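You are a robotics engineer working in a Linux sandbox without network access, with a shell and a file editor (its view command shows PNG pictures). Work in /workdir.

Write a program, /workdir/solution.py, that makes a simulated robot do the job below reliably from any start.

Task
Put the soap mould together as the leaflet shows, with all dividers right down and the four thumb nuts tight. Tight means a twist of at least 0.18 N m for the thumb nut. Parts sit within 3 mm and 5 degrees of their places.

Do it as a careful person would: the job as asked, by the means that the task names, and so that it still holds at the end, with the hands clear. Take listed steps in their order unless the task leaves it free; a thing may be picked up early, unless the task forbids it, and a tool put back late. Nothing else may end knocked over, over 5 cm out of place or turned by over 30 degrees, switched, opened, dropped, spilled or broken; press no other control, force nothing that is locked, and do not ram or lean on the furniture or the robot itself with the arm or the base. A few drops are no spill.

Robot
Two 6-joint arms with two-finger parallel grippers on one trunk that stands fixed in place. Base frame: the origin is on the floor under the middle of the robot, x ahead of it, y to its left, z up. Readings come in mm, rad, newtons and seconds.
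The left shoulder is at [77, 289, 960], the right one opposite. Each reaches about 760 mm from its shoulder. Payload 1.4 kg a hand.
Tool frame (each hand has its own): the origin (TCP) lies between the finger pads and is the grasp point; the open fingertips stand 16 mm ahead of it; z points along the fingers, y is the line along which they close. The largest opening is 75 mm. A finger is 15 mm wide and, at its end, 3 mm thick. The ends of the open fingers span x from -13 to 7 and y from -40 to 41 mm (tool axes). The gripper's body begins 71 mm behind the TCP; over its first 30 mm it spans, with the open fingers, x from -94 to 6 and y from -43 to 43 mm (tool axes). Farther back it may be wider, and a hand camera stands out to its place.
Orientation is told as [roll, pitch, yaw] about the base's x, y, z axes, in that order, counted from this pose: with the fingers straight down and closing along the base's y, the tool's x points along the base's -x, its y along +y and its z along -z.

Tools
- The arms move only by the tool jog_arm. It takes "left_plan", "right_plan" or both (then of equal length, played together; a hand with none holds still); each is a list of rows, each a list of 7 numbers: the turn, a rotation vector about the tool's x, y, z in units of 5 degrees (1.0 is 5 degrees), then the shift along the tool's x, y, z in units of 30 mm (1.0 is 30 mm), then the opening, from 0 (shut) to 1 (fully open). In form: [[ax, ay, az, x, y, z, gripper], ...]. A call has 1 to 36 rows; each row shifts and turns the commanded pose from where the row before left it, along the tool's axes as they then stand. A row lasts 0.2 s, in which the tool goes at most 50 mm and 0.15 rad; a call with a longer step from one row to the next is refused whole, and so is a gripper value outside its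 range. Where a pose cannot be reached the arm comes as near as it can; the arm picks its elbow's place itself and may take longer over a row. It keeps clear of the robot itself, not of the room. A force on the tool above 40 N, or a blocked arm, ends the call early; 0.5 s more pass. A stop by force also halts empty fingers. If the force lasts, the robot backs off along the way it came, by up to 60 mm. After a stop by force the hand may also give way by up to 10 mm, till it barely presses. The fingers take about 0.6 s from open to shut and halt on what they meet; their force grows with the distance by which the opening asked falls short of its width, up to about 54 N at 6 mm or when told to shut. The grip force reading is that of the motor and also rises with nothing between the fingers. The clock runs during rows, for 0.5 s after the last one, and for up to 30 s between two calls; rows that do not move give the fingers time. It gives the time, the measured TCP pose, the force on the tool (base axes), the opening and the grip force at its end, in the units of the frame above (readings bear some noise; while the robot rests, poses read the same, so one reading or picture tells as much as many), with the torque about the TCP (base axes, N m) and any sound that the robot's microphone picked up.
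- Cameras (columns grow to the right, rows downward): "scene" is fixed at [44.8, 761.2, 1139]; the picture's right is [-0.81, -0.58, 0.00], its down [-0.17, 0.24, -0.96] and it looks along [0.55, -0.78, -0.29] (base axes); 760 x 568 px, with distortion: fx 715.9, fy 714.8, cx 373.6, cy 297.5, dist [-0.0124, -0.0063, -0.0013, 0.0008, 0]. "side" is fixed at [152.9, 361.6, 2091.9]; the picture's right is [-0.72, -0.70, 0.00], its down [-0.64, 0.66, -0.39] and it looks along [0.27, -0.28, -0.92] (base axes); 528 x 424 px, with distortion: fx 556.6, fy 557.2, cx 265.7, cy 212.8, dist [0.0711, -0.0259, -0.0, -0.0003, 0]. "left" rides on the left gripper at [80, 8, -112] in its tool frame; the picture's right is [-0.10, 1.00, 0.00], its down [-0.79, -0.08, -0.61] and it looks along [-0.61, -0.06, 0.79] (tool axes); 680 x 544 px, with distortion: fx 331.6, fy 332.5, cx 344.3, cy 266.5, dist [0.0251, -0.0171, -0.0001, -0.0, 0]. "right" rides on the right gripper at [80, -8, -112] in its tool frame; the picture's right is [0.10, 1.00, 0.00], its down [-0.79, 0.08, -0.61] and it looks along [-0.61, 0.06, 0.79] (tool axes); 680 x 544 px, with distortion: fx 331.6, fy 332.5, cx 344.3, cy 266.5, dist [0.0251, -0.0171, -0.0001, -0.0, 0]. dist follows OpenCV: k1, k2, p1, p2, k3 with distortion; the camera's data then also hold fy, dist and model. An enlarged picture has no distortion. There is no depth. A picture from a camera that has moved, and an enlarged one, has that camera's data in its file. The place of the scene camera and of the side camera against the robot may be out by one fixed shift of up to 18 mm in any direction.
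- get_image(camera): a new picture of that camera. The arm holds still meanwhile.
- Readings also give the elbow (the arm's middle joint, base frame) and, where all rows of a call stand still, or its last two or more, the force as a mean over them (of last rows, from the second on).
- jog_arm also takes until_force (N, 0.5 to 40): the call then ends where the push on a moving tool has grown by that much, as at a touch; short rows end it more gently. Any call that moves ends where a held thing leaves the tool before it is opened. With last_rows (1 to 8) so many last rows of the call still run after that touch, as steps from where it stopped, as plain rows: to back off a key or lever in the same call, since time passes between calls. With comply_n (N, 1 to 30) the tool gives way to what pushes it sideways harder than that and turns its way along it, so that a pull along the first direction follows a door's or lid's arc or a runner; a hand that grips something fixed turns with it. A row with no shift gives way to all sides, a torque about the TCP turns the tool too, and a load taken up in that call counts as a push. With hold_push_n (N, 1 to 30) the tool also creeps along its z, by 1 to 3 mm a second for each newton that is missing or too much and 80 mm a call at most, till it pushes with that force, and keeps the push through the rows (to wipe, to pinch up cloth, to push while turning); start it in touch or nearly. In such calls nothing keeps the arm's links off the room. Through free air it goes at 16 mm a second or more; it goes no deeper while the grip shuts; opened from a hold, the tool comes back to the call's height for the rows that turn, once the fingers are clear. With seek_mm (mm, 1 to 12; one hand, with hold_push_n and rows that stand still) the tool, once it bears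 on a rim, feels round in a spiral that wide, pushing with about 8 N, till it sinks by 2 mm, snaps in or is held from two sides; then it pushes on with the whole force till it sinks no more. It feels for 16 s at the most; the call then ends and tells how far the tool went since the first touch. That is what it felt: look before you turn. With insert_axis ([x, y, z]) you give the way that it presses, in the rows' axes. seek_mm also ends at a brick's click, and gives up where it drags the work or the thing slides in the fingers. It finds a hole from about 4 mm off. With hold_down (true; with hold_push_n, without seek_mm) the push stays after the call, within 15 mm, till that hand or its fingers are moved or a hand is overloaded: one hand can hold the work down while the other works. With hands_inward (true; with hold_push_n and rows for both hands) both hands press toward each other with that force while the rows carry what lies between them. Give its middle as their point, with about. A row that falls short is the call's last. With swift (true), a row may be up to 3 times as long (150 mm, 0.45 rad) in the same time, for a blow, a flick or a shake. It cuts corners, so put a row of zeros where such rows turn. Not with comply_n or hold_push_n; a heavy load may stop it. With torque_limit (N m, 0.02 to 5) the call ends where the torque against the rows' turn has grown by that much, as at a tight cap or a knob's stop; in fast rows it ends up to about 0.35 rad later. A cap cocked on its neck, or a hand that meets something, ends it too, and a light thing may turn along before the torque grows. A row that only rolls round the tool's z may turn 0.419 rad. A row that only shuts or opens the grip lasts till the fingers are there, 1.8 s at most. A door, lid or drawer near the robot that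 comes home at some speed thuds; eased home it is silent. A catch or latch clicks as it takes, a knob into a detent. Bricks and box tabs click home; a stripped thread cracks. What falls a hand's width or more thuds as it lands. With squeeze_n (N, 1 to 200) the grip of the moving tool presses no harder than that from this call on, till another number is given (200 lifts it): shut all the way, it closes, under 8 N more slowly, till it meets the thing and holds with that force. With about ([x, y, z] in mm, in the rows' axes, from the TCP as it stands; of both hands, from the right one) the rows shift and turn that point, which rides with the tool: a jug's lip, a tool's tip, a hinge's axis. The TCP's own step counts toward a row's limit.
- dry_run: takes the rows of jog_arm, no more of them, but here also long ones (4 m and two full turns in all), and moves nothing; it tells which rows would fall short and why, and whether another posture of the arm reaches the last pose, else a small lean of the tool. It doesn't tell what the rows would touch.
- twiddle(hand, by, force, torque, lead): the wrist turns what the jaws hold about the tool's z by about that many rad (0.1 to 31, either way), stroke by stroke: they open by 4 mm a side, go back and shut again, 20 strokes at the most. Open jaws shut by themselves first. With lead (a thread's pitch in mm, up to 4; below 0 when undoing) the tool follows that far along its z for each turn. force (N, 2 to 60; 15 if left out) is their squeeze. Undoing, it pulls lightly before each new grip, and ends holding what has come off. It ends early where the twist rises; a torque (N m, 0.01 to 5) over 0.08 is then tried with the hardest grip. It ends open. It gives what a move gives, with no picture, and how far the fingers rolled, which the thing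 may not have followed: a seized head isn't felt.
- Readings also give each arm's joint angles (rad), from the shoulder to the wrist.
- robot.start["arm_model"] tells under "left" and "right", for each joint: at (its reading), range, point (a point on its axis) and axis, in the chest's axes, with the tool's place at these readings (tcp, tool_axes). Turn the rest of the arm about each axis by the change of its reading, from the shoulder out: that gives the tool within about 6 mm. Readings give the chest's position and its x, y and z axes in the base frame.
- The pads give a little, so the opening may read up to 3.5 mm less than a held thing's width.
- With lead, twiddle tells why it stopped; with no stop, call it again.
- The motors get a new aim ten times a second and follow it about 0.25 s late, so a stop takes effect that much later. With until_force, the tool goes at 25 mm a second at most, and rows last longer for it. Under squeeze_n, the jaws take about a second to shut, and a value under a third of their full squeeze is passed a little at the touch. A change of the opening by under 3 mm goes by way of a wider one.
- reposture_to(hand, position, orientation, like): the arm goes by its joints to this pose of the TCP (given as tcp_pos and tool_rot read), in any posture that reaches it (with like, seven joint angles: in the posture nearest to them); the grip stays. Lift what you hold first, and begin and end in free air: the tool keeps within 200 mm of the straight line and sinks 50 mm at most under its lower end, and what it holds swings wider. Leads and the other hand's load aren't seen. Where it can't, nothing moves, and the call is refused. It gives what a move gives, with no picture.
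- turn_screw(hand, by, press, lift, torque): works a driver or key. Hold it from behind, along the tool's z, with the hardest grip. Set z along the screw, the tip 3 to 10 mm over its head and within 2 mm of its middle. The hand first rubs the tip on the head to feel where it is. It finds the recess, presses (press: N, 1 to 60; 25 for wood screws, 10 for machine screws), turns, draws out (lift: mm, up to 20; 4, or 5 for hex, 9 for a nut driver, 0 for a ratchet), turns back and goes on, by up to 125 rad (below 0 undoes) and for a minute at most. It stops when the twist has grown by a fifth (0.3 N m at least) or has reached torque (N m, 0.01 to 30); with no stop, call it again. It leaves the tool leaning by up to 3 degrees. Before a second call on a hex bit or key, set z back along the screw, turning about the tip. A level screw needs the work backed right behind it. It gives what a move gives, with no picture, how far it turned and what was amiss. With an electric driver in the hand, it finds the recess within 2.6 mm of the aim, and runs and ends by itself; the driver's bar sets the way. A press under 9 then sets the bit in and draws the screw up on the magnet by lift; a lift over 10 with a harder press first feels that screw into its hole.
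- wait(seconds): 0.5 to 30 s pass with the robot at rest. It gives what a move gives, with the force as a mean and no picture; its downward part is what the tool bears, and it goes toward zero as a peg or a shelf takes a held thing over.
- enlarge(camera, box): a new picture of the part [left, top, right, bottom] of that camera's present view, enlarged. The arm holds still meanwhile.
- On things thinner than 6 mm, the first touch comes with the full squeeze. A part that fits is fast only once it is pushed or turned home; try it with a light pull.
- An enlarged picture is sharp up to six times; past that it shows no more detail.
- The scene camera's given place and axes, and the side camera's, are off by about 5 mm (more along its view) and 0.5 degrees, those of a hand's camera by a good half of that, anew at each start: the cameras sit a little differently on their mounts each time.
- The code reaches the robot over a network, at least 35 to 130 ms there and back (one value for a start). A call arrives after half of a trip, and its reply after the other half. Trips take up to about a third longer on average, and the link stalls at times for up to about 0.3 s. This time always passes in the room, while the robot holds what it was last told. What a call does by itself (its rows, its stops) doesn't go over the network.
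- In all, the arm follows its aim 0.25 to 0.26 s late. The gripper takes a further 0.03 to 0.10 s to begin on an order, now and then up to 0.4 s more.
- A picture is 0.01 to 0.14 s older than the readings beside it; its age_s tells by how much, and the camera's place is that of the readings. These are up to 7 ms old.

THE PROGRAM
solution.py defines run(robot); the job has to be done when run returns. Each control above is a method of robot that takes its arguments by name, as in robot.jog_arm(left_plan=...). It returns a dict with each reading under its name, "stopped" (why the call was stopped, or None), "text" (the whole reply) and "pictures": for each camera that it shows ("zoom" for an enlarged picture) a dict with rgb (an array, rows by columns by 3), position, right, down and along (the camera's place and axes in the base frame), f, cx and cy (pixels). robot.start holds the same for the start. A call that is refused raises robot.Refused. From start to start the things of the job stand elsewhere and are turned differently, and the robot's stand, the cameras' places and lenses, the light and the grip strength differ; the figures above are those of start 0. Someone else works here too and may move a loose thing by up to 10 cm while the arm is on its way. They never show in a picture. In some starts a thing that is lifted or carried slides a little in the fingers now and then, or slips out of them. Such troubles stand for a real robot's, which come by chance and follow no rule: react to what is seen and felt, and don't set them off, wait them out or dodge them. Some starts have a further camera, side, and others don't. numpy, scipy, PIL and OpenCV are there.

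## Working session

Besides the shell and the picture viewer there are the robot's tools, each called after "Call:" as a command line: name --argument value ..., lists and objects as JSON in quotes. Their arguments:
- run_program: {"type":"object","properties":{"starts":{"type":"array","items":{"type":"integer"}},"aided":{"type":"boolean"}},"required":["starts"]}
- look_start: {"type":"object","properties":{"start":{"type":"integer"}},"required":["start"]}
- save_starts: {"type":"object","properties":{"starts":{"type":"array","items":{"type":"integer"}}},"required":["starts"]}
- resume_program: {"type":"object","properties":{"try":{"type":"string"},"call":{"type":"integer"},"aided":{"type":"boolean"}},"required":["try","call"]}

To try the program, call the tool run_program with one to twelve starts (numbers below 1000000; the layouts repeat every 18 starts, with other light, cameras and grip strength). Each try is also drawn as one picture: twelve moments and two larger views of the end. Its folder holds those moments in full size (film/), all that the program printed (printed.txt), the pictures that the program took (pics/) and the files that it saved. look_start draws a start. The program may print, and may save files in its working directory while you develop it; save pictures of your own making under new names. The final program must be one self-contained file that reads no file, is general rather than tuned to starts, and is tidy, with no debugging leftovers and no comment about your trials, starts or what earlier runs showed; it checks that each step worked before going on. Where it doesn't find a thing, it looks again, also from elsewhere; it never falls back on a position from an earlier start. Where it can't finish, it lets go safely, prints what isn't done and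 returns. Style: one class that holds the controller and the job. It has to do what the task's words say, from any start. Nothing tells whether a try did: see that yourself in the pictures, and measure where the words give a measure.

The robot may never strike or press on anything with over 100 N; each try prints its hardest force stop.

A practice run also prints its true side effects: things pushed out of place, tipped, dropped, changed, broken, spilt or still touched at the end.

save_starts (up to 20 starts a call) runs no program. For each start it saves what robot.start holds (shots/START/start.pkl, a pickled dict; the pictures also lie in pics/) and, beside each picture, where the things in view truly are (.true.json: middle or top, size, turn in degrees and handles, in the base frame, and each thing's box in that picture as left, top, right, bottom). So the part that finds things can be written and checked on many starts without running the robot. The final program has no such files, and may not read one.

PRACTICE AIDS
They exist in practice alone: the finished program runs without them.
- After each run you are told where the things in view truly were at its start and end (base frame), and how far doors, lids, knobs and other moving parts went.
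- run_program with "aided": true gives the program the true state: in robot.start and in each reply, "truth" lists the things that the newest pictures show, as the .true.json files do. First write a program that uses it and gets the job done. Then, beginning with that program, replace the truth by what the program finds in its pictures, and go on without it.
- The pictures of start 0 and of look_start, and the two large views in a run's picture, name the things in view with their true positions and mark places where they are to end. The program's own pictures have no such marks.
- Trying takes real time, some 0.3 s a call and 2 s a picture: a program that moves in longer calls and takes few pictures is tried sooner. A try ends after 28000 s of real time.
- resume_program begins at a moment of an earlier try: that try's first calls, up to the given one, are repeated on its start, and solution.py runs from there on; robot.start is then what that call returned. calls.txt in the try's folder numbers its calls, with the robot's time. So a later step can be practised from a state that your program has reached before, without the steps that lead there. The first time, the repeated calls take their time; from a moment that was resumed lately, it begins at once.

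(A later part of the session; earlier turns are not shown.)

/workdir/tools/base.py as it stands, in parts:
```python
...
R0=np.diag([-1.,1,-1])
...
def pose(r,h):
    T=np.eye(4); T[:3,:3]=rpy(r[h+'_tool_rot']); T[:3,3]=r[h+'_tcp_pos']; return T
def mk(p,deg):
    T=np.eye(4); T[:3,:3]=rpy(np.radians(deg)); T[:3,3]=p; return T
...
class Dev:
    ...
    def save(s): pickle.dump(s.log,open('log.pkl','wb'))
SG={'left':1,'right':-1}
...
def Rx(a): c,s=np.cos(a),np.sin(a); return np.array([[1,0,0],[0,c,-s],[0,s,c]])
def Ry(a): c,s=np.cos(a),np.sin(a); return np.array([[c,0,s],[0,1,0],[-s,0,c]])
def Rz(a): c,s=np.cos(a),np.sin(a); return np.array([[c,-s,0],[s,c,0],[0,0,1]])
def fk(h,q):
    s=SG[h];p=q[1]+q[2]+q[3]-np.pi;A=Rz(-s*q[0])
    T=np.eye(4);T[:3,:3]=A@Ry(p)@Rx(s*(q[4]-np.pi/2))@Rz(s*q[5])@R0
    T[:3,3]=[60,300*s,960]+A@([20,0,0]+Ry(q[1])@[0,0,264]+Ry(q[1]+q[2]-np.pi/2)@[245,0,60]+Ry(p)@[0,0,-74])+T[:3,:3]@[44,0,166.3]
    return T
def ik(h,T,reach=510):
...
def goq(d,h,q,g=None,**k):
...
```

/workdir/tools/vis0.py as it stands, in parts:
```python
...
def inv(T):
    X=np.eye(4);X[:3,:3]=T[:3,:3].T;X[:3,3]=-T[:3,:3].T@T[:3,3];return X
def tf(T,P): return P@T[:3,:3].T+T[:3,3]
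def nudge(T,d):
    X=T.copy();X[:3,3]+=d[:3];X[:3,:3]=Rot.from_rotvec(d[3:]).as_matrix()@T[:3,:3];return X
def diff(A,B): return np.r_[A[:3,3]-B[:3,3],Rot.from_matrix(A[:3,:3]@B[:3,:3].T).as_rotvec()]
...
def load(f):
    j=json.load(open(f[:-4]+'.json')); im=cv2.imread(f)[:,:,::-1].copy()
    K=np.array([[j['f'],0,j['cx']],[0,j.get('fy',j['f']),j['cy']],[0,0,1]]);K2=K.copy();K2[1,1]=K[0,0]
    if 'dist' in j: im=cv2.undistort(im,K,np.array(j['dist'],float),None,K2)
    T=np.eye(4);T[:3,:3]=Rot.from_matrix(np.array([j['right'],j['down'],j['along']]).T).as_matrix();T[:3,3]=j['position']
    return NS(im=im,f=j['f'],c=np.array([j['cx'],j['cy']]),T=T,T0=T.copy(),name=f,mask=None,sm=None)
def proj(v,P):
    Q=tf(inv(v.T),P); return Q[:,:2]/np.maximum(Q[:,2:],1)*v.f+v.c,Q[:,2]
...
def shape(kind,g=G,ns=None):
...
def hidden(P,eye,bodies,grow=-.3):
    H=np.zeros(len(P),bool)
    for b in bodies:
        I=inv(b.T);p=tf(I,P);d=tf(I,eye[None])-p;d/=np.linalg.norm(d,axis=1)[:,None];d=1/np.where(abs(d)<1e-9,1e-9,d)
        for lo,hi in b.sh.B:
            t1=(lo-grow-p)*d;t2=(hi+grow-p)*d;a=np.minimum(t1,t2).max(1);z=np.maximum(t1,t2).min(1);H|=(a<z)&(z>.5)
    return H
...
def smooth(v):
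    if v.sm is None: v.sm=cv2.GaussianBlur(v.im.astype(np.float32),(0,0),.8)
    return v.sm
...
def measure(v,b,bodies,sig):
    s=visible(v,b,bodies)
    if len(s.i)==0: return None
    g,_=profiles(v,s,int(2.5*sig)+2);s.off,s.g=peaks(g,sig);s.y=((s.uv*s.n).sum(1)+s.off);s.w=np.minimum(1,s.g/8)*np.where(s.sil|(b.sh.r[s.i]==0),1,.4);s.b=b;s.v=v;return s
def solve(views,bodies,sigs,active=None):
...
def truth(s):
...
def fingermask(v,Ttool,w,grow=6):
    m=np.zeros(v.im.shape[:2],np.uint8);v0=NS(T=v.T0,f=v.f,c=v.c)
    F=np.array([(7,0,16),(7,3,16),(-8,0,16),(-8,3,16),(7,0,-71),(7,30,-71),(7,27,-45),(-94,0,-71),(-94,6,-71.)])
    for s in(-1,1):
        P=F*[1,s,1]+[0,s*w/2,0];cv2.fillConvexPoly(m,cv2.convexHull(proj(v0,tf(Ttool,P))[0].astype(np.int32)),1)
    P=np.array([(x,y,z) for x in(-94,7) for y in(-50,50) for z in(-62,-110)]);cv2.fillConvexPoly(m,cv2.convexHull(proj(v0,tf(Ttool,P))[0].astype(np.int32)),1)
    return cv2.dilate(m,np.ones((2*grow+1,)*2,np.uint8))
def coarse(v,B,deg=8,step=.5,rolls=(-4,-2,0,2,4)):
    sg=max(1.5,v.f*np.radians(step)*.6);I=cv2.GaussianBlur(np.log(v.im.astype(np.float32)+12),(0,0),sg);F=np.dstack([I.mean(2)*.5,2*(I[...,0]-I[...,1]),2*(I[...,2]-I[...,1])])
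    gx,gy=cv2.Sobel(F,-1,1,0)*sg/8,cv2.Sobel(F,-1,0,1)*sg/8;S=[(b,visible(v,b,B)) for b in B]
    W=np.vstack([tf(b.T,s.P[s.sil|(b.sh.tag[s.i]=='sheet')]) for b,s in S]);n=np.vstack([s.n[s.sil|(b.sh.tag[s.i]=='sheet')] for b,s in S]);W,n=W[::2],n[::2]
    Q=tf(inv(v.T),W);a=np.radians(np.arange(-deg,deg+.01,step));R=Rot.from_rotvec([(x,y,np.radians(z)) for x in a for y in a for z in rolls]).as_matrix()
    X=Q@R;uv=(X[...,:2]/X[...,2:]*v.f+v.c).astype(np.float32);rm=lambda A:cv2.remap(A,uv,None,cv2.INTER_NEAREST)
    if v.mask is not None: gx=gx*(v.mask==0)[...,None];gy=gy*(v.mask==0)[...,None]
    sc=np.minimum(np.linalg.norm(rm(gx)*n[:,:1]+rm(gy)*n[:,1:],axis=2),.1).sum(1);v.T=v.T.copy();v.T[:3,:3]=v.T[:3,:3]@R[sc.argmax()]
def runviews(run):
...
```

View /workdir/v/a.png

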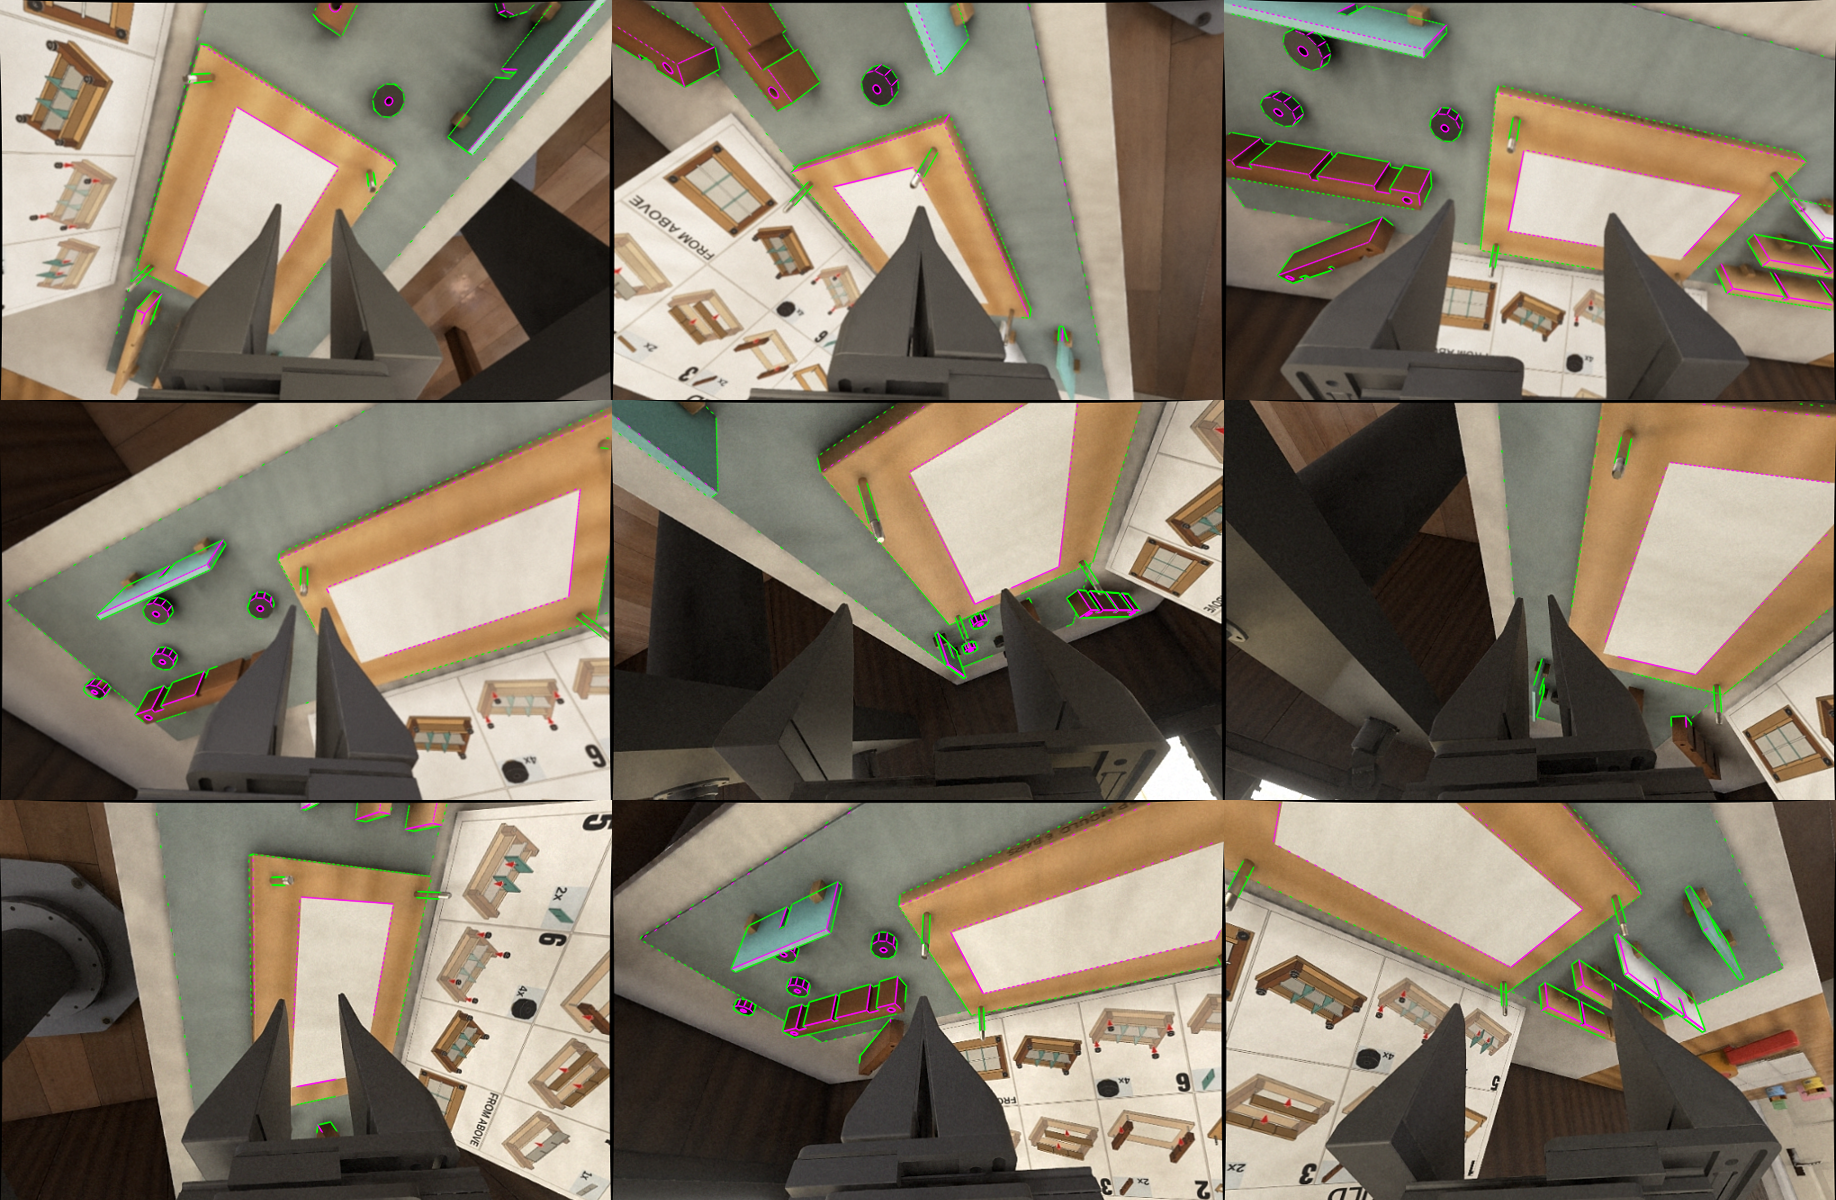

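```bash
cd /workdir; cat >> tools/base.py <<'E'
def axes(h,q):
    "joint points and axes in base frame"
    s=SG[h];p=q[1]+q[2]+q[3]-np.pi;A=Rz(-s*q[0]);o=np.array([60,300*s,960.])
    p2=o+A@[20,0,0];p3=p2+A@Ry(q[1])@[0,0,264];p4=p3+A@Ry(q[1]+q[2]-np.pi/2)@[245,0,60];p5=p4+A@Ry(p)@[0,0,-74]
    R=A@Ry(p)@Rx(s*(q[4]-np.pi/2))
    return np.array([o,p2,p3,p4,p5,p5]),np.array([[0,0,-s],A[:,1],A[:,1],A[:,1],s*A@Ry(p)[:,0],s*R[:,2]])
def grav(h,q):
    P,A=axes(h,q);T=fk(h,q)
    C=[(P[1]+P[2])/2,(P[2]+P[3])/2,(P[3]+P[4])/2,P[4],tf_(T,[-44,0,-100])];m=[1.47,.98,.47,.4,.9];tau=np.zeros(6)
    for j in range(1,6):
        for k in range(j-1,5): tau[j]+=A[j]@np.cross(C[k]-P[j],[0,0,-9.81*m[k]])/1000
    return tau
def tf_(T,p): return T[:3,:3]@p+T[:3,3]
E
cat > /tmp/a.py <<'E'
import sys; sys.path.insert(0,'tools')
from vis0 import *
from scipy.optimize import least_squares
np.set_printoptions(linewidth=200,suppress=True)
D=pickle.load(open('cal004.pkl','rb'))
for mode in ('off','grav','back'):
 print(mode)
 for s in D:
  for h in SG:
    E=[e for e in D[s] if e['h']==h and e['fit']>.6]
    for e in E: e['qq']=ik(h,e['tool'],520); e['tau']=grav(h,e['qq'])
    def res(x):
        r=[]
        for e in E:
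            q=e['qq']+x[:6]
            if mode!='off': q=q+x[12:18]*e['tau']
            if mode=='back': q=q+x[18:24]*np.sign(e['qc']-e['q'])
            X=inv(e['tool'])@e['cam0'];C=fk(h,q)@nudge(X,x[6:12]);Y=inv(X)
            r.append(diff(e['cam']@Y,C@Y)/[.7,.7,.7,.003,.003,.003])
        return np.r_[np.concatenate(r),x[:6]/.05,x[6:9]/3,x[9:12]/.006,x[12:18]/.01,x[18:24]/.01]
    o=least_squares(res,np.zeros(24),loss='soft_l1');r=o.fun[:6*len(E)].reshape(-1,6)*[.7,.7,.7,.172,.172,.172];x=o.x
    print(s,h[0],'rms',r.std(0).round(2),'off',(x[:6]*1e3).round(0),'cam',x[6:9].round(1),(x[9:12]*1e3).round(0),*([(x[12:18]*1e3).round(1)] if mode!='off' else []),*([(x[18:]*1e3).round(1)] if mode=='back' else []))
print(e['tau'])
E
time python3 /tmp/a.py
```

```text
off
0 l rms [0.88 1.16 1.32 0.15 0.16 0.16] off [ 14. -33.  53. -63.  18.  13.] cam [-2.1 -2.7 -1.2] [-3. -1.  1.]
0 r rms [1.36 2.34 2.71 0.21 0.2  0.16] off [-17.  39. -34.  50.  -4. -46.] cam [-3.2 -1.4  0.1] [-2.  4.  0.]
6 l rms [2.   2.83 2.69 0.2  0.17 0.18] off [  4.  49. -74.  86.  47.  -4.] cam [3.9 0.7 1.5] [ 4.  4. -0.]
6 r rms [0.93 1.04 0.86 0.18 0.16 0.2 ] off [ -0.  -9.  24. -27.  -2.  -4.] cam [ 1.3  0.7 -1.9] [-2.  1. -0.]
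14 l rms [0.46 0.91 0.86 0.29 0.23 0.13] off [ 12. -12.  22. -25.  48.  32.] cam [-1.9 -1.9 -3.2] [-2. -4.  0.]
14 r rms [1.67 2.82 2.48 0.23 0.26 0.23] off [-11.  54. -48.  67.  40.   7.] cam [-0.1  0.3  0.1] [-3.  3. -0.]
grav
0 l rms [0.65 1.13 0.95 0.14 0.14 0.15] off [ 15. -50.  48. -56.  18.  14.] cam [-2.  -2.5  0.2] [-4. -2.  1.] [ 0.   1.4  0.6 -2.8 19.1  0. ]
0 r rms [1.06 2.17 1.01 0.29 0.3  0.16] off [-16.  62. -97.  52.  -4. -45.] cam [-3.2 -1.3  0.3] [-1.  2.  0.] [ 0.  -2.5 10.2  1.9  3.   0. ]
6 l rms [1.28 2.68 0.77 0.23 0.33 0.16] off [   2.   84. -114.   80.   46.   -6.] cam [3.5 0.5 1. ] [ 2.  6. -0.] [ 0.  -3.7  7.7  7.9 -4.9  0. ]
6 r rms [0.87 1.04 0.64 0.16 0.1  0.2 ] off [ -0. -22.   1. -21.  -1.  -4.] cam [1.6 0.8 0.4] [-2. -1. -0.] [-0.   1.   3.2  5.1 19.   0. ]
14 l rms [0.44 0.96 0.61 0.28 0.19 0.13] off [ 13. -25.  14. -22.  48.  32.] cam [-1.9 -1.9 -2. ] [-2. -5.  0.] [-0.   1.1  0.8  6.5  6.9  0. ]
14 r rms [1.13 2.45 1.03 0.4  0.12 0.22] off [ -11.   75. -130.   75.   39.    7.] cam [-0.   0.5  2.7] [-2.  1. -0.] [ -0.   -2.4  13.1   2.7 -13.7   0. ]
back
0 l rms [0.58 1.19 0.64 0.13 0.16 0.11] off [ 14. -51.  56. -61.  18.  16.] cam [-2.1 -2.5 -1. ] [-4. -2.  1.] [ 0.   1.8 -0.3 -1.6 10.4  0. ] [-0.6 -2.6 -2.  -0.3 -1.4 -3.4]
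0 r rms [0.98 1.92 0.81 0.25 0.32 0.13] off [ -15.   52. -104.   55.   -4.  -43.] cam [-3.3 -1.3  1.5] [-2.  2.  0.] [-0.  -1.5 10.8  3.7 -0.3  0. ] [-1.4  0.4  4.4  3.  -1.2 -2.2]
6 l rms [1.37 2.58 0.66 0.22 0.32 0.14] off [   2.   78. -127.   84.   46.   -3.] cam [3.7 0.2 1.7] [ 2.  6. -0.] [ 0.  -3.1  9.7  4.2 -4.8  0. ] [ 0.2 -1.2 -0.3 -1.8 -0.3 -3.3]
6 r rms [0.34 0.89 0.53 0.11 0.08 0.08] off [  1. -26.   9. -22.  -0.   2.] cam [1.7 0.8 0.3] [-2. -1. -0.] [-0.   1.5  1.8  6.9  2.1 -0. ] [-2.3 -1.4 -0.6 -0.2 -3.7 -5.3]
14 l rms [0.44 0.94 0.57 0.25 0.18 0.1 ] off [ 13. -26.  18. -24.  48.  35.] cam [-1.9 -1.9 -2.4] [-2. -5.  0.] [-0.   1.3  0.4  5.   4.4  0. ] [-1.1 -1.3 -0.7 -0.7 -0.7 -3. ]
14 r rms [0.87 2.21 0.9  0.34 0.12 0.19] off [ -12.   69. -103.   79.   40.    7.] cam [0.6 1.5 3. ] [-4.  1. -1.] [  0.   -1.5   7.9   1.7 -17.4  -0. ] [-3.5 -0.7  2.8  0.6 -2.5 -1. ]
[ 0.         10.90585399  5.56147736  0.05329035 -0.19384703 -0.        ]
real	0m28.115s
user	0m20.200s
sys	0m0.233s
```

```bash
cd /workdir; cat > /tmp/a.py <<'E'
import sys; sys.path.insert(0,'tools')
from vis0 import *
from scipy.optimize import least_squares
np.set_printoptions(linewidth=220,suppress=True)
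D=pickle.load(open('cal004.pkl','rb'))
for mode in ('t','tr','tgb','s','sgb'):
 print(mode)
 for s in D:
  for h in SG:
    E=[e for e in D[s] if e['h']==h and e['fit']>.6]
    for e in E: e['qq']=ik(h,e['tool'],520); e['tau']=grav(h,e['qq']); e['X']=inv(e['tool'])@e['cam0']
    qm=np.mean([e['qq'] for e in E],0)
    blocks=[('o',[.05]*6),('c',[3,3,3,.006,.006,.006])]+[(k,v) for k,v in (('t',[15]*3),('r',[.02]*2),('g',[.003,.003,.005,.01,.01,.01]),('b',[.004]*6),('s',[.05]*6)) if k in mode]
    sd=np.concatenate([v for k,v in blocks]);sl={};i=0
    for k,v in blocks: sl[k]=slice(i,i+len(v));i+=len(v)
    def res(z):
        r=[];x=z*sd
        for e in E:
            q=e['qq']+x[:6]
            if 'g' in sl: q=q+x[sl['g']]*e['tau']
            if 'b' in sl: q=q+x[sl['b']]*np.sign(e['qc']-e['q'])
            if 's' in sl: q=q+x[sl['s']]*(e['qq']-qm)
            X=e['X'];C=fk(h,q)@nudge(X,x[6:12]);Y=inv(X)
            if 'r' in sl: Rr=Rot.from_rotvec([*x[sl['r']],0]).as_matrix();o=np.array([60,300*SG[h],960]);C[:3,:3]=Rr@C[:3,:3];C[:3,3]=o+Rr@(C[:3,3]-o)
            if 't' in sl: C[:3,3]+=x[sl['t']]
            r.append(diff(e['cam']@Y,C@Y)/[.7,.7,.7,.003,.003,.003])
        return np.r_[np.concatenate(r),z]
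    o=least_squares(res,np.zeros(len(sd)),max_nfev=6);r=o.fun[:6*len(E)].reshape(-1,6)*[.7,.7,.7,.172,.172,.172];x=o.x*sd
    print(s,h[0],r.std(0).round(2),*[k+str((x[v]*np.where(sd[v]<1,1e3,1)).round(0).astype(int)) for k,v in sl.items()])
E
time python3 /tmp/a.py
```

```text
t
0 l [0.5  0.67 0.8  0.15 0.11 0.17] o[  3 -12  15 -48  15   4] c[-2 -2  2 -1 -1  1] t[-9  0  1]
0 r [0.93 1.29 1.07 0.14 0.2  0.17] o[ -3  -2  -5  64  -1 -33] c[-3 -1 -5  0  3  0] t[ 12   2 -11]
6 l [0.55 0.76 0.76 0.22 0.17 0.17] o[12  2 -6 65 46  4] c[ 4  1 -4  1  5  0] t[14 -2 -6]
6 r [0.82 0.99 0.77 0.18 0.15 0.2 ] o[ -3  -1   4 -15  -2  -7] c[ 2  1 -2 -2  1  0] t[-3 -1 -2]
14 l [0.42 0.81 0.67 0.28 0.24 0.12] o[ 10  -2   9 -24  48  29] c[-2 -2 -2 -3 -4  0] t[-3  0  2]
14 r [0.88 1.04 1.2  0.14 0.24 0.24] o[10  3 15 60 43 27] c[ 0  1  0 -1  2  0] t[16  2 -3]
tr
0 l [0.49 0.67 0.8  0.15 0.11 0.16] o[  3 -11  15 -48  16   3] c[-2 -2  2 -1 -1  1] t[-9  0  1] r[-1  0]
0 r [0.87 1.32 1.07 0.15 0.15 0.14] o[ -4 -11  -4  61  -6 -32] c[-3 -1 -4  0  2  0] t[12  2 -9] r[-11   7]
6 l [0.5  0.76 0.72 0.19 0.16 0.17] o[12  7 -5 64 42  5] c[ 4  1 -4  2  5  0] t[14 -2 -6] r[ 2 -7]
6 r [0.84 0.95 0.47 0.17 0.14 0.18] o[ -4  -3   1 -12 -11  -4] c[ 2  1 -2 -3  0  0] t[-2 -2 -3] r[-10  -4]
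14 l [0.41 0.81 0.51 0.23 0.24 0.13] o[ 11   8   8 -23  44  31] c[-2 -2 -2 -2 -3  0] t[-3  1  1] r[  1 -11]
14 r [0.72 0.92 0.62 0.11 0.15 0.12] o[12  2 16 60 26 34] c[ 0  1  1 -2  3  0] t[18  0 -3] r[-15 -13]
tgb
0 l [0.51 0.62 0.54 0.09 0.11 0.13] o[  3 -20  12 -50  15   6] c[-2 -2  3 -2 -2  1] t[-9  0  2] g[0 1 1 1 3 0] b[-1 -2 -1 -1 -2 -3]
0 r [0.89 0.98 0.61 0.09 0.17 0.14] o[ -3   1 -21  55  -1 -32] c[-3 -1 -1  0  1  0] t[11  2 -6] g[ 0  0  3  3 11  0] b[-2 -2  1  1 -1 -2]
6 l [0.49 0.74 0.4  0.18 0.09 0.12] o[ 11  -3 -26  65  47   5] c[ 4  1 -2  2  4  0] t[14 -3 -4] g[0 1 4 5 3 0] b[-1 -1 -1 -1 -1 -2]
6 r [0.31 0.36 0.45 0.06 0.06 0.09] o[ -4   3 -32 -12  -2  -3] c[ 2  1  0 -3 -1 -1] t[-5 -2 -1] g[0 0 4 5 0 0] b[-3 -1  0  0 -3 -5]
14 l [0.34 0.78 0.54 0.21 0.17 0.1 ] o[ 10  -8  -3 -17  49  31] c[-2 -2 -1 -2 -4  0] t[-4  0  1] g[0 1 0 8 0 0] b[-1 -1  0 -1 -1 -3]
14 r [0.45 0.59 0.62 0.12 0.08 0.18] o[ 10  -5 -33  59  44  29] c[ 0  1  3 -2  1  0] t[15  1 -1] g[ 0  1  7  8 -7  0] b[-2 -3 -1  1 -3 -3]
s
0 l [0.68 0.95 0.89 0.13 0.15 0.17] o[ 15 -40  51 -55  18  14] c[-2 -2  1 -4 -2  1] s[  6   9  -7  -4 -12   0]
0 r [1.07 1.49 1.29 0.27 0.31 0.23] o[-14  43 -42  55  -3 -43] c[-3 -1  0 -1  2  0] s[-13  -3  18   5  -7  -2]
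6 l [1.07 1.58 1.11 0.22 0.29 0.39] o[  4  55 -66  71  45  -6] c[ 4  1 -2  1  6 -1] s[-19 -25   4  -7   4  -1]
6 r [0.89 0.95 0.81 0.14 0.07 0.2 ] o[  0 -13  17 -14  -2  -4] c[ 2  1  1 -1 -2  0] s[  0   5  -3 -11 -17  -1]
14 l [0.5  0.83 0.66 0.24 0.17 0.14] o[ 12 -16  17 -16  49  31] c[-2 -2 -1 -3 -5  0] s[  7   4  -8 -19  -3  -1]
14 r [1.22 1.74 1.23 0.38 0.16 0.34] o[-11  57 -55  74  40   8] c[ 0  1  1 -2  1  0] s[-21 -10  12  -3   3   0]
sgb
0 l [0.67 0.97 0.59 0.12 0.15 0.14] o[ 14 -42  55 -55  17  16] c[-2 -2  0 -4 -2  1] g[ 0  0  0 -5  1  0] b[-1 -2 -1 -1 -1 -3] s[ 7  6 -8 -9 -8  0]
0 r [1.03 1.06 0.94 0.22 0.28 0.19] o[-14  25 -78  49  -3 -40] c[-3 -1  0 -2  1  0] g[ 0  2  6 17  1  0] b[-2 -1  1  0 -1 -3] s[-15  -3  27  30  -6  -1]
6 l [1.04 1.4  0.85 0.2  0.23 0.36] o[   4   34 -122   75   46   -1] c[ 4  1 -1  3  4 -1] g[ 0  2  9  6 -1  0] b[-1 -1 -1 -2  0 -5] s[-22 -20  23  21   1  -1]
6 r [0.48 0.44 0.51 0.09 0.07 0.11] o[  1 -33   3 -16  -1  -1] c[ 2  1  1 -3 -1  0] g[ 0  2  3 -1  0  0] b[-3 -1 -1 -1 -3 -3] s[16 -6 -2 -8 -3  1]
14 l [0.45 0.78 0.57 0.21 0.17 0.13] o[ 13 -27  22 -19  49  33] c[-2 -2 -1 -2 -4  0] g[ 0  1 -1  4  0  0] b[-1 -1  0  0 -1 -2] s[  8   0  -4 -10   0   0]
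14 r [0.9  1.19 0.91 0.29 0.14 0.25] o[ -10   39 -105   75   41   13] c[ 0  1  2 -4  1  0] g[0 2 8 5 0 0] b[-3 -1  1  2 -4 -6] s[-20  -9  18   8  11   1]
real	0m9.101s
user	0m7.889s
sys	0m0.127s
```

```bash
cd /workdir
cat > /tmp/a.py <<'E'
import sys; sys.path.insert(0,'tools')
from vis0 import *
np.set_printoptions(linewidth=200,suppress=True)
rng=np.random.default_rng(0);out=[]
def samples(v,B):
    R={}
    for b in B:
        if b.t['tilt']>5: continue
        for lo,hi in b.sh.B:
          for top in(0,1):
            P=rng.uniform(lo+1.5,hi-1.5,(600 if b.kind in('board','base') else 40,3))
            if top: P[:,2]=hi[2]
            else: P[:,1]=np.where(rng.random(len(P))<.5,lo[1],hi[1])
            if not top and b.kind in('board','nut'):continue
            W=tf(b.T,P);uv,z=proj(v,W);h,w=v.im.shape[:2];ok=(z>20)&(uv>4).all(1)&(uv<[w-5,h-5]).all(1);P,W,uv=P[ok],W[ok],uv[ok].round().astype(int)
            ok=(v.mask[uv[:,1],uv[:,0]]==0)&~hidden(W,v.T[:3,3],B);P,uv=P[ok],uv[ok];c=smooth(v)[uv[:,1],uv[:,0]]
            k=np.array([b.kind+('T' if top else 'S')]*len(P),object)
            if b.kind=='base' and top: k[(abs(P[:,0])<110)&(abs(P[:,1])<55)]='sheet'
            for kk in set(k): R.setdefault(kk,[]).append(c[k==kk])
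    return {k:np.vstack(x) for k,x in R.items()}
for s in range(18):
  B=truth(s);st=pickle.load(open(f'shots/{s}/start.pkl','rb'))
  for b in B:b.sd=None
  for h in SG:
    v=load(f'shots/{s}/pics/000_{h}.png');v.mask=fingermask(v,pose(st,h),75);v.sd=np.array([15,15,15,.1,.1,.1]);coarse(v,B,rolls=(-3,0,3));solve([v],B,[8,5,3,2,1.5])
    M=[m for b in B if (m:=measure(v,b,B,1.5)) is not None];off=np.concatenate([m.off for m in M]);fit=(abs(off)<1).mean()
    if fit>.6: out.append((s,h,samples(v,B)))
D=pickle.load(open('cal004.pkl','rb'))
for s in D:
    B=truth(s);V=[v for v in runviews(f'runs/004_start{s}') if v.cam in SG]
    for v,e in zip(V,D[s]): v.T=e['cam'];out.append((s,v.cam+'*',samples(v,B)))
pickle.dump(out,open('col.pkl','wb'))
def feat(c): L=np.log(c+4);return np.c_[L.mean(1),L[:,0]-L[:,1],L[:,2]-L[:,1]]
al={}
for n,(s,h,R) in enumerate(out):
    if len(R.get('boardT',[]))<20: continue
    ref=np.median(feat(R['boardT']),0)
    if '*' not in h or n%7==0: print(s,h,ref.round(2),end=' | ')
    for k in R: al.setdefault(k,[]).append(feat(R[k])-ref)
print()
for k in sorted(al):
    X=np.vstack(al[k]);print(k,len(X),*[np.percentile(X[:,i],[5,25,50,75,95]).round(2) for i in range(3)])
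E
time python3 /tmp/a.py
```

```text
0 left [ 4.89  0.04 -0.14] | 0 right [ 4.89  0.   -0.09] | 1 left [ 4.7  -0.02 -0.1 ] | 1 right [ 4.82 -0.02 -0.11] | 2 left [ 4.95 -0.03 -0.1 ] | 2 right [ 5.21 -0.   -0.11] | 3 left [ 4.96  0.01 -0.06] | 3 right [ 4.98 -0.01 -0.07] | 4 left [ 5.21 -0.01 -0.1 ] | 4 right [ 4.96  0.07 -0.15] | 5 left [ 5.01 -0.07 -0.05] | 5 right [ 4.94 -0.02 -0.07] | 6 left [ 4.87  0.04 -0.13] | 6 right [ 4.8  -0.01 -0.12] | 7 left [ 4.75  0.01 -0.1 ] | 7 right [ 5.01 -0.03 -0.05] | 8 left [ 4.94  0.   -0.11] | 8 right [ 5.03  0.01 -0.12] | 9 left [ 4.75  0.01 -0.12] | 9 right [ 4.85 -0.02 -0.09] | 10 left [ 4.84 -0.01 -0.1 ] | 10 right [ 4.95  0.06 -0.13] | 11 left [ 5.05 -0.01 -0.1 ] | 11 right [ 5.07  0.01 -0.12] | 12 left [ 4.77 -0.01 -0.1 ] | 12 right [ 5.02  0.01 -0.11] | 13 left [ 4.89 -0.02 -0.1 ] | 13 right [ 5.05 -0.04 -0.1 ] | 14 left [ 4.85 -0.02 -0.09] | 14 right [ 4.98 -0.01 -0.1 ] | 15 left [ 5.04 -0.01 -0.06] | 15 right [ 5.   -0.   -0.06] | 16 left [ 4.91 -0.01 -0.09] | 16 right [ 5.03 -0.03 -0.07] | 17 left [ 4.91 -0.01 -0.08] | 17 right [ 5.13 -0.02 -0.09] | 0 right* [ 4.76  0.01 -0.09] | 0 right* [ 4.83  0.   -0.09] | 0 left* [ 4.67  0.05 -0.15] | 0 left* [ 4.89  0.04 -0.13] | 6 right* [ 4.8  -0.02 -0.11] | 6 right* [ 4.73 -0.01 -0.12] | 6 left* [ 4.78  0.04 -0.13] | 6 left* [ 4.61  0.04 -0.13] | 14 right* [ 4.92 -0.01 -0.1 ] | 14 right* [ 4.77 -0.   -0.1 ] | 14 left* [ 4.85 -0.02 -0.1 ] | 14 left* [ 4.67 -0.03 -0.08] | 
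baseS 25327 [-0.48 -0.3  -0.19 -0.09  0.1 ] [0.15 0.22 0.26 0.28 0.3 ] [-0.36 -0.32 -0.28 -0.22 -0.14]
baseT 29213 [-0.06  0.05  0.12  0.2   0.32] [0.2  0.26 0.29 0.31 0.33] [-0.4  -0.36 -0.33 -0.31 -0.24]
boardT 17956 [-0.43 -0.14  0.    0.09  0.2 ] [-0.03 -0.01  0.    0.01  0.09] [-0.07 -0.01  0.    0.01  0.03]
endS 6996 [-1.08 -0.83 -0.68 -0.57 -0.36] [0.16 0.34 0.41 0.43 0.46] [-0.41 -0.37 -0.32 -0.23 -0.07]
endT 14305 [-0.92 -0.68 -0.49 -0.34 -0.08] [0.14 0.37 0.43 0.46 0.5 ] [-0.48 -0.42 -0.37 -0.28 -0.03]
longS 3055 [-0.19  0.23  0.4   0.52  0.67] [0.02 0.03 0.03 0.04 0.17] [-0.1   0.06  0.07  0.08  0.09]
longT 4039 [0.3  0.43 0.5  0.58 0.73] [0.02 0.04 0.05 0.06 0.08] [0.   0.02 0.04 0.05 0.07]
nutT 24072 [-1.89 -1.25 -0.94 -0.73 -0.43] [0.07 0.1  0.12 0.14 0.19] [-0.15 -0.1  -0.07 -0.04  0.  ]
sheet 24136 [0.42 0.51 0.56 0.64 0.73] [0.02 0.04 0.05 0.06 0.1 ] [-0.03  0.02  0.03  0.04  0.06]
shortS 6219 [-0.52 -0.11  0.12  0.24  0.34] [-0.31 -0.29 -0.27 -0.19  0.02] [-0.12  0.02  0.05  0.06  0.08]
shortT 11452 [0.14 0.24 0.31 0.39 0.47] [-0.28 -0.24 -0.21 -0.18 -0.14] [-0.01  0.    0.01  0.02  0.04]
sideS 4985 [-0.68 -0.39 -0.18  0.02  0.23] [0.19 0.25 0.27 0.29 0.31] [-0.37 -0.33 -0.3  -0.26 -0.15]
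sideT 12708 [-0.05  0.07  0.14  0.22  0.33] [0.17 0.22 0.25 0.28 0.3 ] [-0.35 -0.31 -0.29 -0.25 -0.14]
real	0m45.290s
user	0m30.435s
sys	0m4.562s
```

```bash
cd /workdir
cat tools/base.py > solution.py; cat >> solution.py <<'E'
CAL={'left':([10,-2,9,-24,48,29],[-3,0,2]),'right':([10,3,15,60,43,27],[16,2,-3])}
def run(robot):
    d=Dev(robot)
    MO={}
    for h in SG:
        p=robot.start['pictures'][h];C=np.eye(4);C[:3,:3]=np.array([p['right'],p['down'],p['along']]).T;C[:3,3]=p['position'];MO[h]=np.linalg.inv(pose(robot.start,h))@C
    def true(h):
        T=fk(h,np.array(d.last[h+'_joint angles'])[J]+np.array(CAL[h][0])*1e-3);T[:3,3]+=CAL[h][1];return T
    def goto(h,T,g=None):
        X=T.copy();X[:3,3]-=CAL[h][1];q=ik(h,X)
        if q is None: print('unreachable',h,T[:3,3]);return False
        goq(d,h,q-np.array(CAL[h][0])*1e-3,g=g,still=2);return True
    def aim(h,p,rpy_,dist,g=0,v=-.45):
        T=mk([0,0,0],rpy_);C=T@MO[h];ray=C[:3,:3]@[0,v,1];ray/=np.linalg.norm(ray);T[:3,3]=np.array(p)-ray*dist-C[:3,3];print(h,T[:3,3]);return goto(h,T,g)
    def zoom(h,p,k):
        Q=tf_(np.linalg.inv(true(h)@MO[h]),p);u=Q[:2]/Q[2]*331.6+[344,266];w=np.array([340,272])/k;u=np.clip(u,w,[680,544]-w);d.zoom(h,[*(u-w),*(u+w)])
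    h='right'
    for rp in([0,0,0],[0,-25,10],[0,0,70]):
        if aim(h,[498,-204,786],rp,215):
            zoom(h,[498,-204,775],1.2)
            for y in(-55,55): zoom(h,[498,-204+y,775],3)
    for rp in([0,-15,0],[0,0,50]):
        if aim(h,[404,-30,790],rp,190): zoom(h,[404,-30,790],1.3);zoom(h,[404,-30,790],5);zoom(h,[427,-89,755],6)
    if aim(h,[358,-150,780],[0,-25,0],220): zoom(h,[358,-150,780],2.6)
    if aim(h,[453,-347,751],[0,0,20],210): zoom(h,[453,-347,751],6)
    goto(h,mk([420,60,900],[0,0,45]))
    for g in(1,.5,.16,0):
        goq(d,h,ik(h,d.cmd[h]),g=g,still=5);d.zoom(h,[150,150,550,470])
    goto(h,mk([330,-250,950],[0,0,0]),g=1)
    h='left'
    for rp in([0,0,0],[0,-25,-10],[0,0,-60]):
        if aim(h,[470,386,790],rp,230):
            zoom(h,[470,386,775],1.1)
            for y in(-65,65): zoom(h,[480,386+y,775],2.6)
    for rp in([0,-15,0],[0,0,-50]):
        if aim(h,[404,212,790],rp,190): zoom(h,[404,212,790],1.3);zoom(h,[404,212,790],5)
    goto(h,mk([420,120,900],[0,0,-45]))
    for g in(1,.5,.16,0):
        goq(d,h,ik(h,d.cmd[h]),g=g,still=5);d.zoom(h,[150,150,550,470])
    goto('left',mk([430,130,850],[0,0,0]),g=.5)
    if aim('right',[450,130,890],[0,0,0],1,g=0) if 0 else 1:
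        T=mk([400,-90,900],[0,0,0]);T[:3,:3]=Rz(1.57)@Ry(-.75)@R0
        if goto('right',T,g=0):
            zoom('right',[450,130,890],1.5)
            goto('left',mk([430,130,850],[0,0,-70]));zoom('right',[450,130,890],1.5)
    sc=robot.start['pictures']['scene']
    for rp in([0,0,0],[0,0,-80],[0,0,50]):
        goto('left',mk([420,250,880],rp));Q=np.array([sc['right'],sc['down'],sc['along']])@([420,250,930]-sc['position']);u=Q[:2]/Q[2]*sc['f']+[sc['cx'],sc['cy']];u=np.clip(u,[150,112],[610,456]);d.zoom('scene',[u[0]-150,u[1]-112,u[0]+150,u[1]+112])
    d.save()
E
```

```text
(no output)
```

Call:
run_program --starts '[14]'

```text
start 14: the program ran to its end; ended at 73 s after 67 calls; force stops 0; side effects: none; picture: runs/005_start14/film.png
truly, at the start (base frame, mm): mould base middle [487.0, 91.0, 779.0], turned -90.0 degrees; mould end middle [639.0, -238.0, 764.0], turned 129.0 degrees; mould side middle [556.0, 386.0, 766.0], turned -90.0 degrees; short divider middle [356.0, 330.0, 774.0], turned -90.0 degrees; mould end middle [498.0, -204.0, 766.0], turned -90.0 degrees; mould side middle [496.0, 386.0, 766.0], turned -90.0 degrees; short divider middle [358.0, -150.0, 774.0], turned -90.0 degrees; long divider middle [436.0, 386.0, 774.0], turned -90.0 degrees; thumb nut middle [427.0, -89.0, 755.0], turned -9.0 degrees; thumb nut middle [389.0, -190.0, 755.0], turned 8.0 degrees; thumb nut middle [444.0, -229.0, 755.0], turned 35.0 degrees; thumb nut middle [453.0, -347.0, 751.0], turned -21.0 degrees; mould kit board middle [457.0, 91.0, 752.0], turned -90.0 degrees
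truly, at the end (base frame, mm): mould base middle [487.0, 91.0, 779.0], turned -90.0 degrees; mould end middle [639.0, -238.0, 764.0], turned 129.0 degrees; mould side middle [556.0, 386.0, 766.0], turned -90.0 degrees; short divider middle [356.0, 330.0, 774.0], turned -90.0 degrees; mould end middle [498.0, -204.0, 766.0], turned -90.0 degrees; mould side middle [496.0, 386.0, 766.0], turned -90.0 degrees; short divider middle [358.0, -150.0, 774.0], turned -90.0 degrees; long divider middle [436.0, 386.0, 774.0], turned -90.0 degrees; thumb nut middle [427.0, -89.0, 755.0], turned -9.0 degrees; thumb nut middle [389.0, -190.0, 755.0], turned 8.0 degrees; thumb nut middle [444.0, -229.0, 755.0], turned 35.0 degrees; thumb nut middle [453.0, -347.0, 751.0], turned -21.0 degrees; mould kit board middle [457.0, 91.0, 752.0], turned -90.0 degrees; soap mould leaflet middle [717.0, 88.0, 873.0], turned -89.0 degrees
right [ 527.94536491 -200.49258648  883.26750894]
unreachable right [ 527.94536491 -200.49258648  883.26750894]
right [ 483.63583068 -202.97126958  886.80975884]
right [ 504.94602739 -174.66095549  883.26750894]
right [419.65053454 -25.95146902 869.72427512]
right [ 4.23879213e+02 -1.04806850e-02  8.62957080e+02]
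right [ 340.92547169 -146.60080997  884.7255564 ]
right [ 480.99399846 -332.96333728  843.40542313]
unreachable right [420.  60. 900.]
left [496.97324293 384.33292733 902.8997765 ]
left [446.79655349 388.39860371 903.72133164]
left [482.04289418 361.80695006 902.8997765 ]
left [419.83869721 209.41313089 870.84937213]
left [425.30291563 182.58771986 863.99514009]
```

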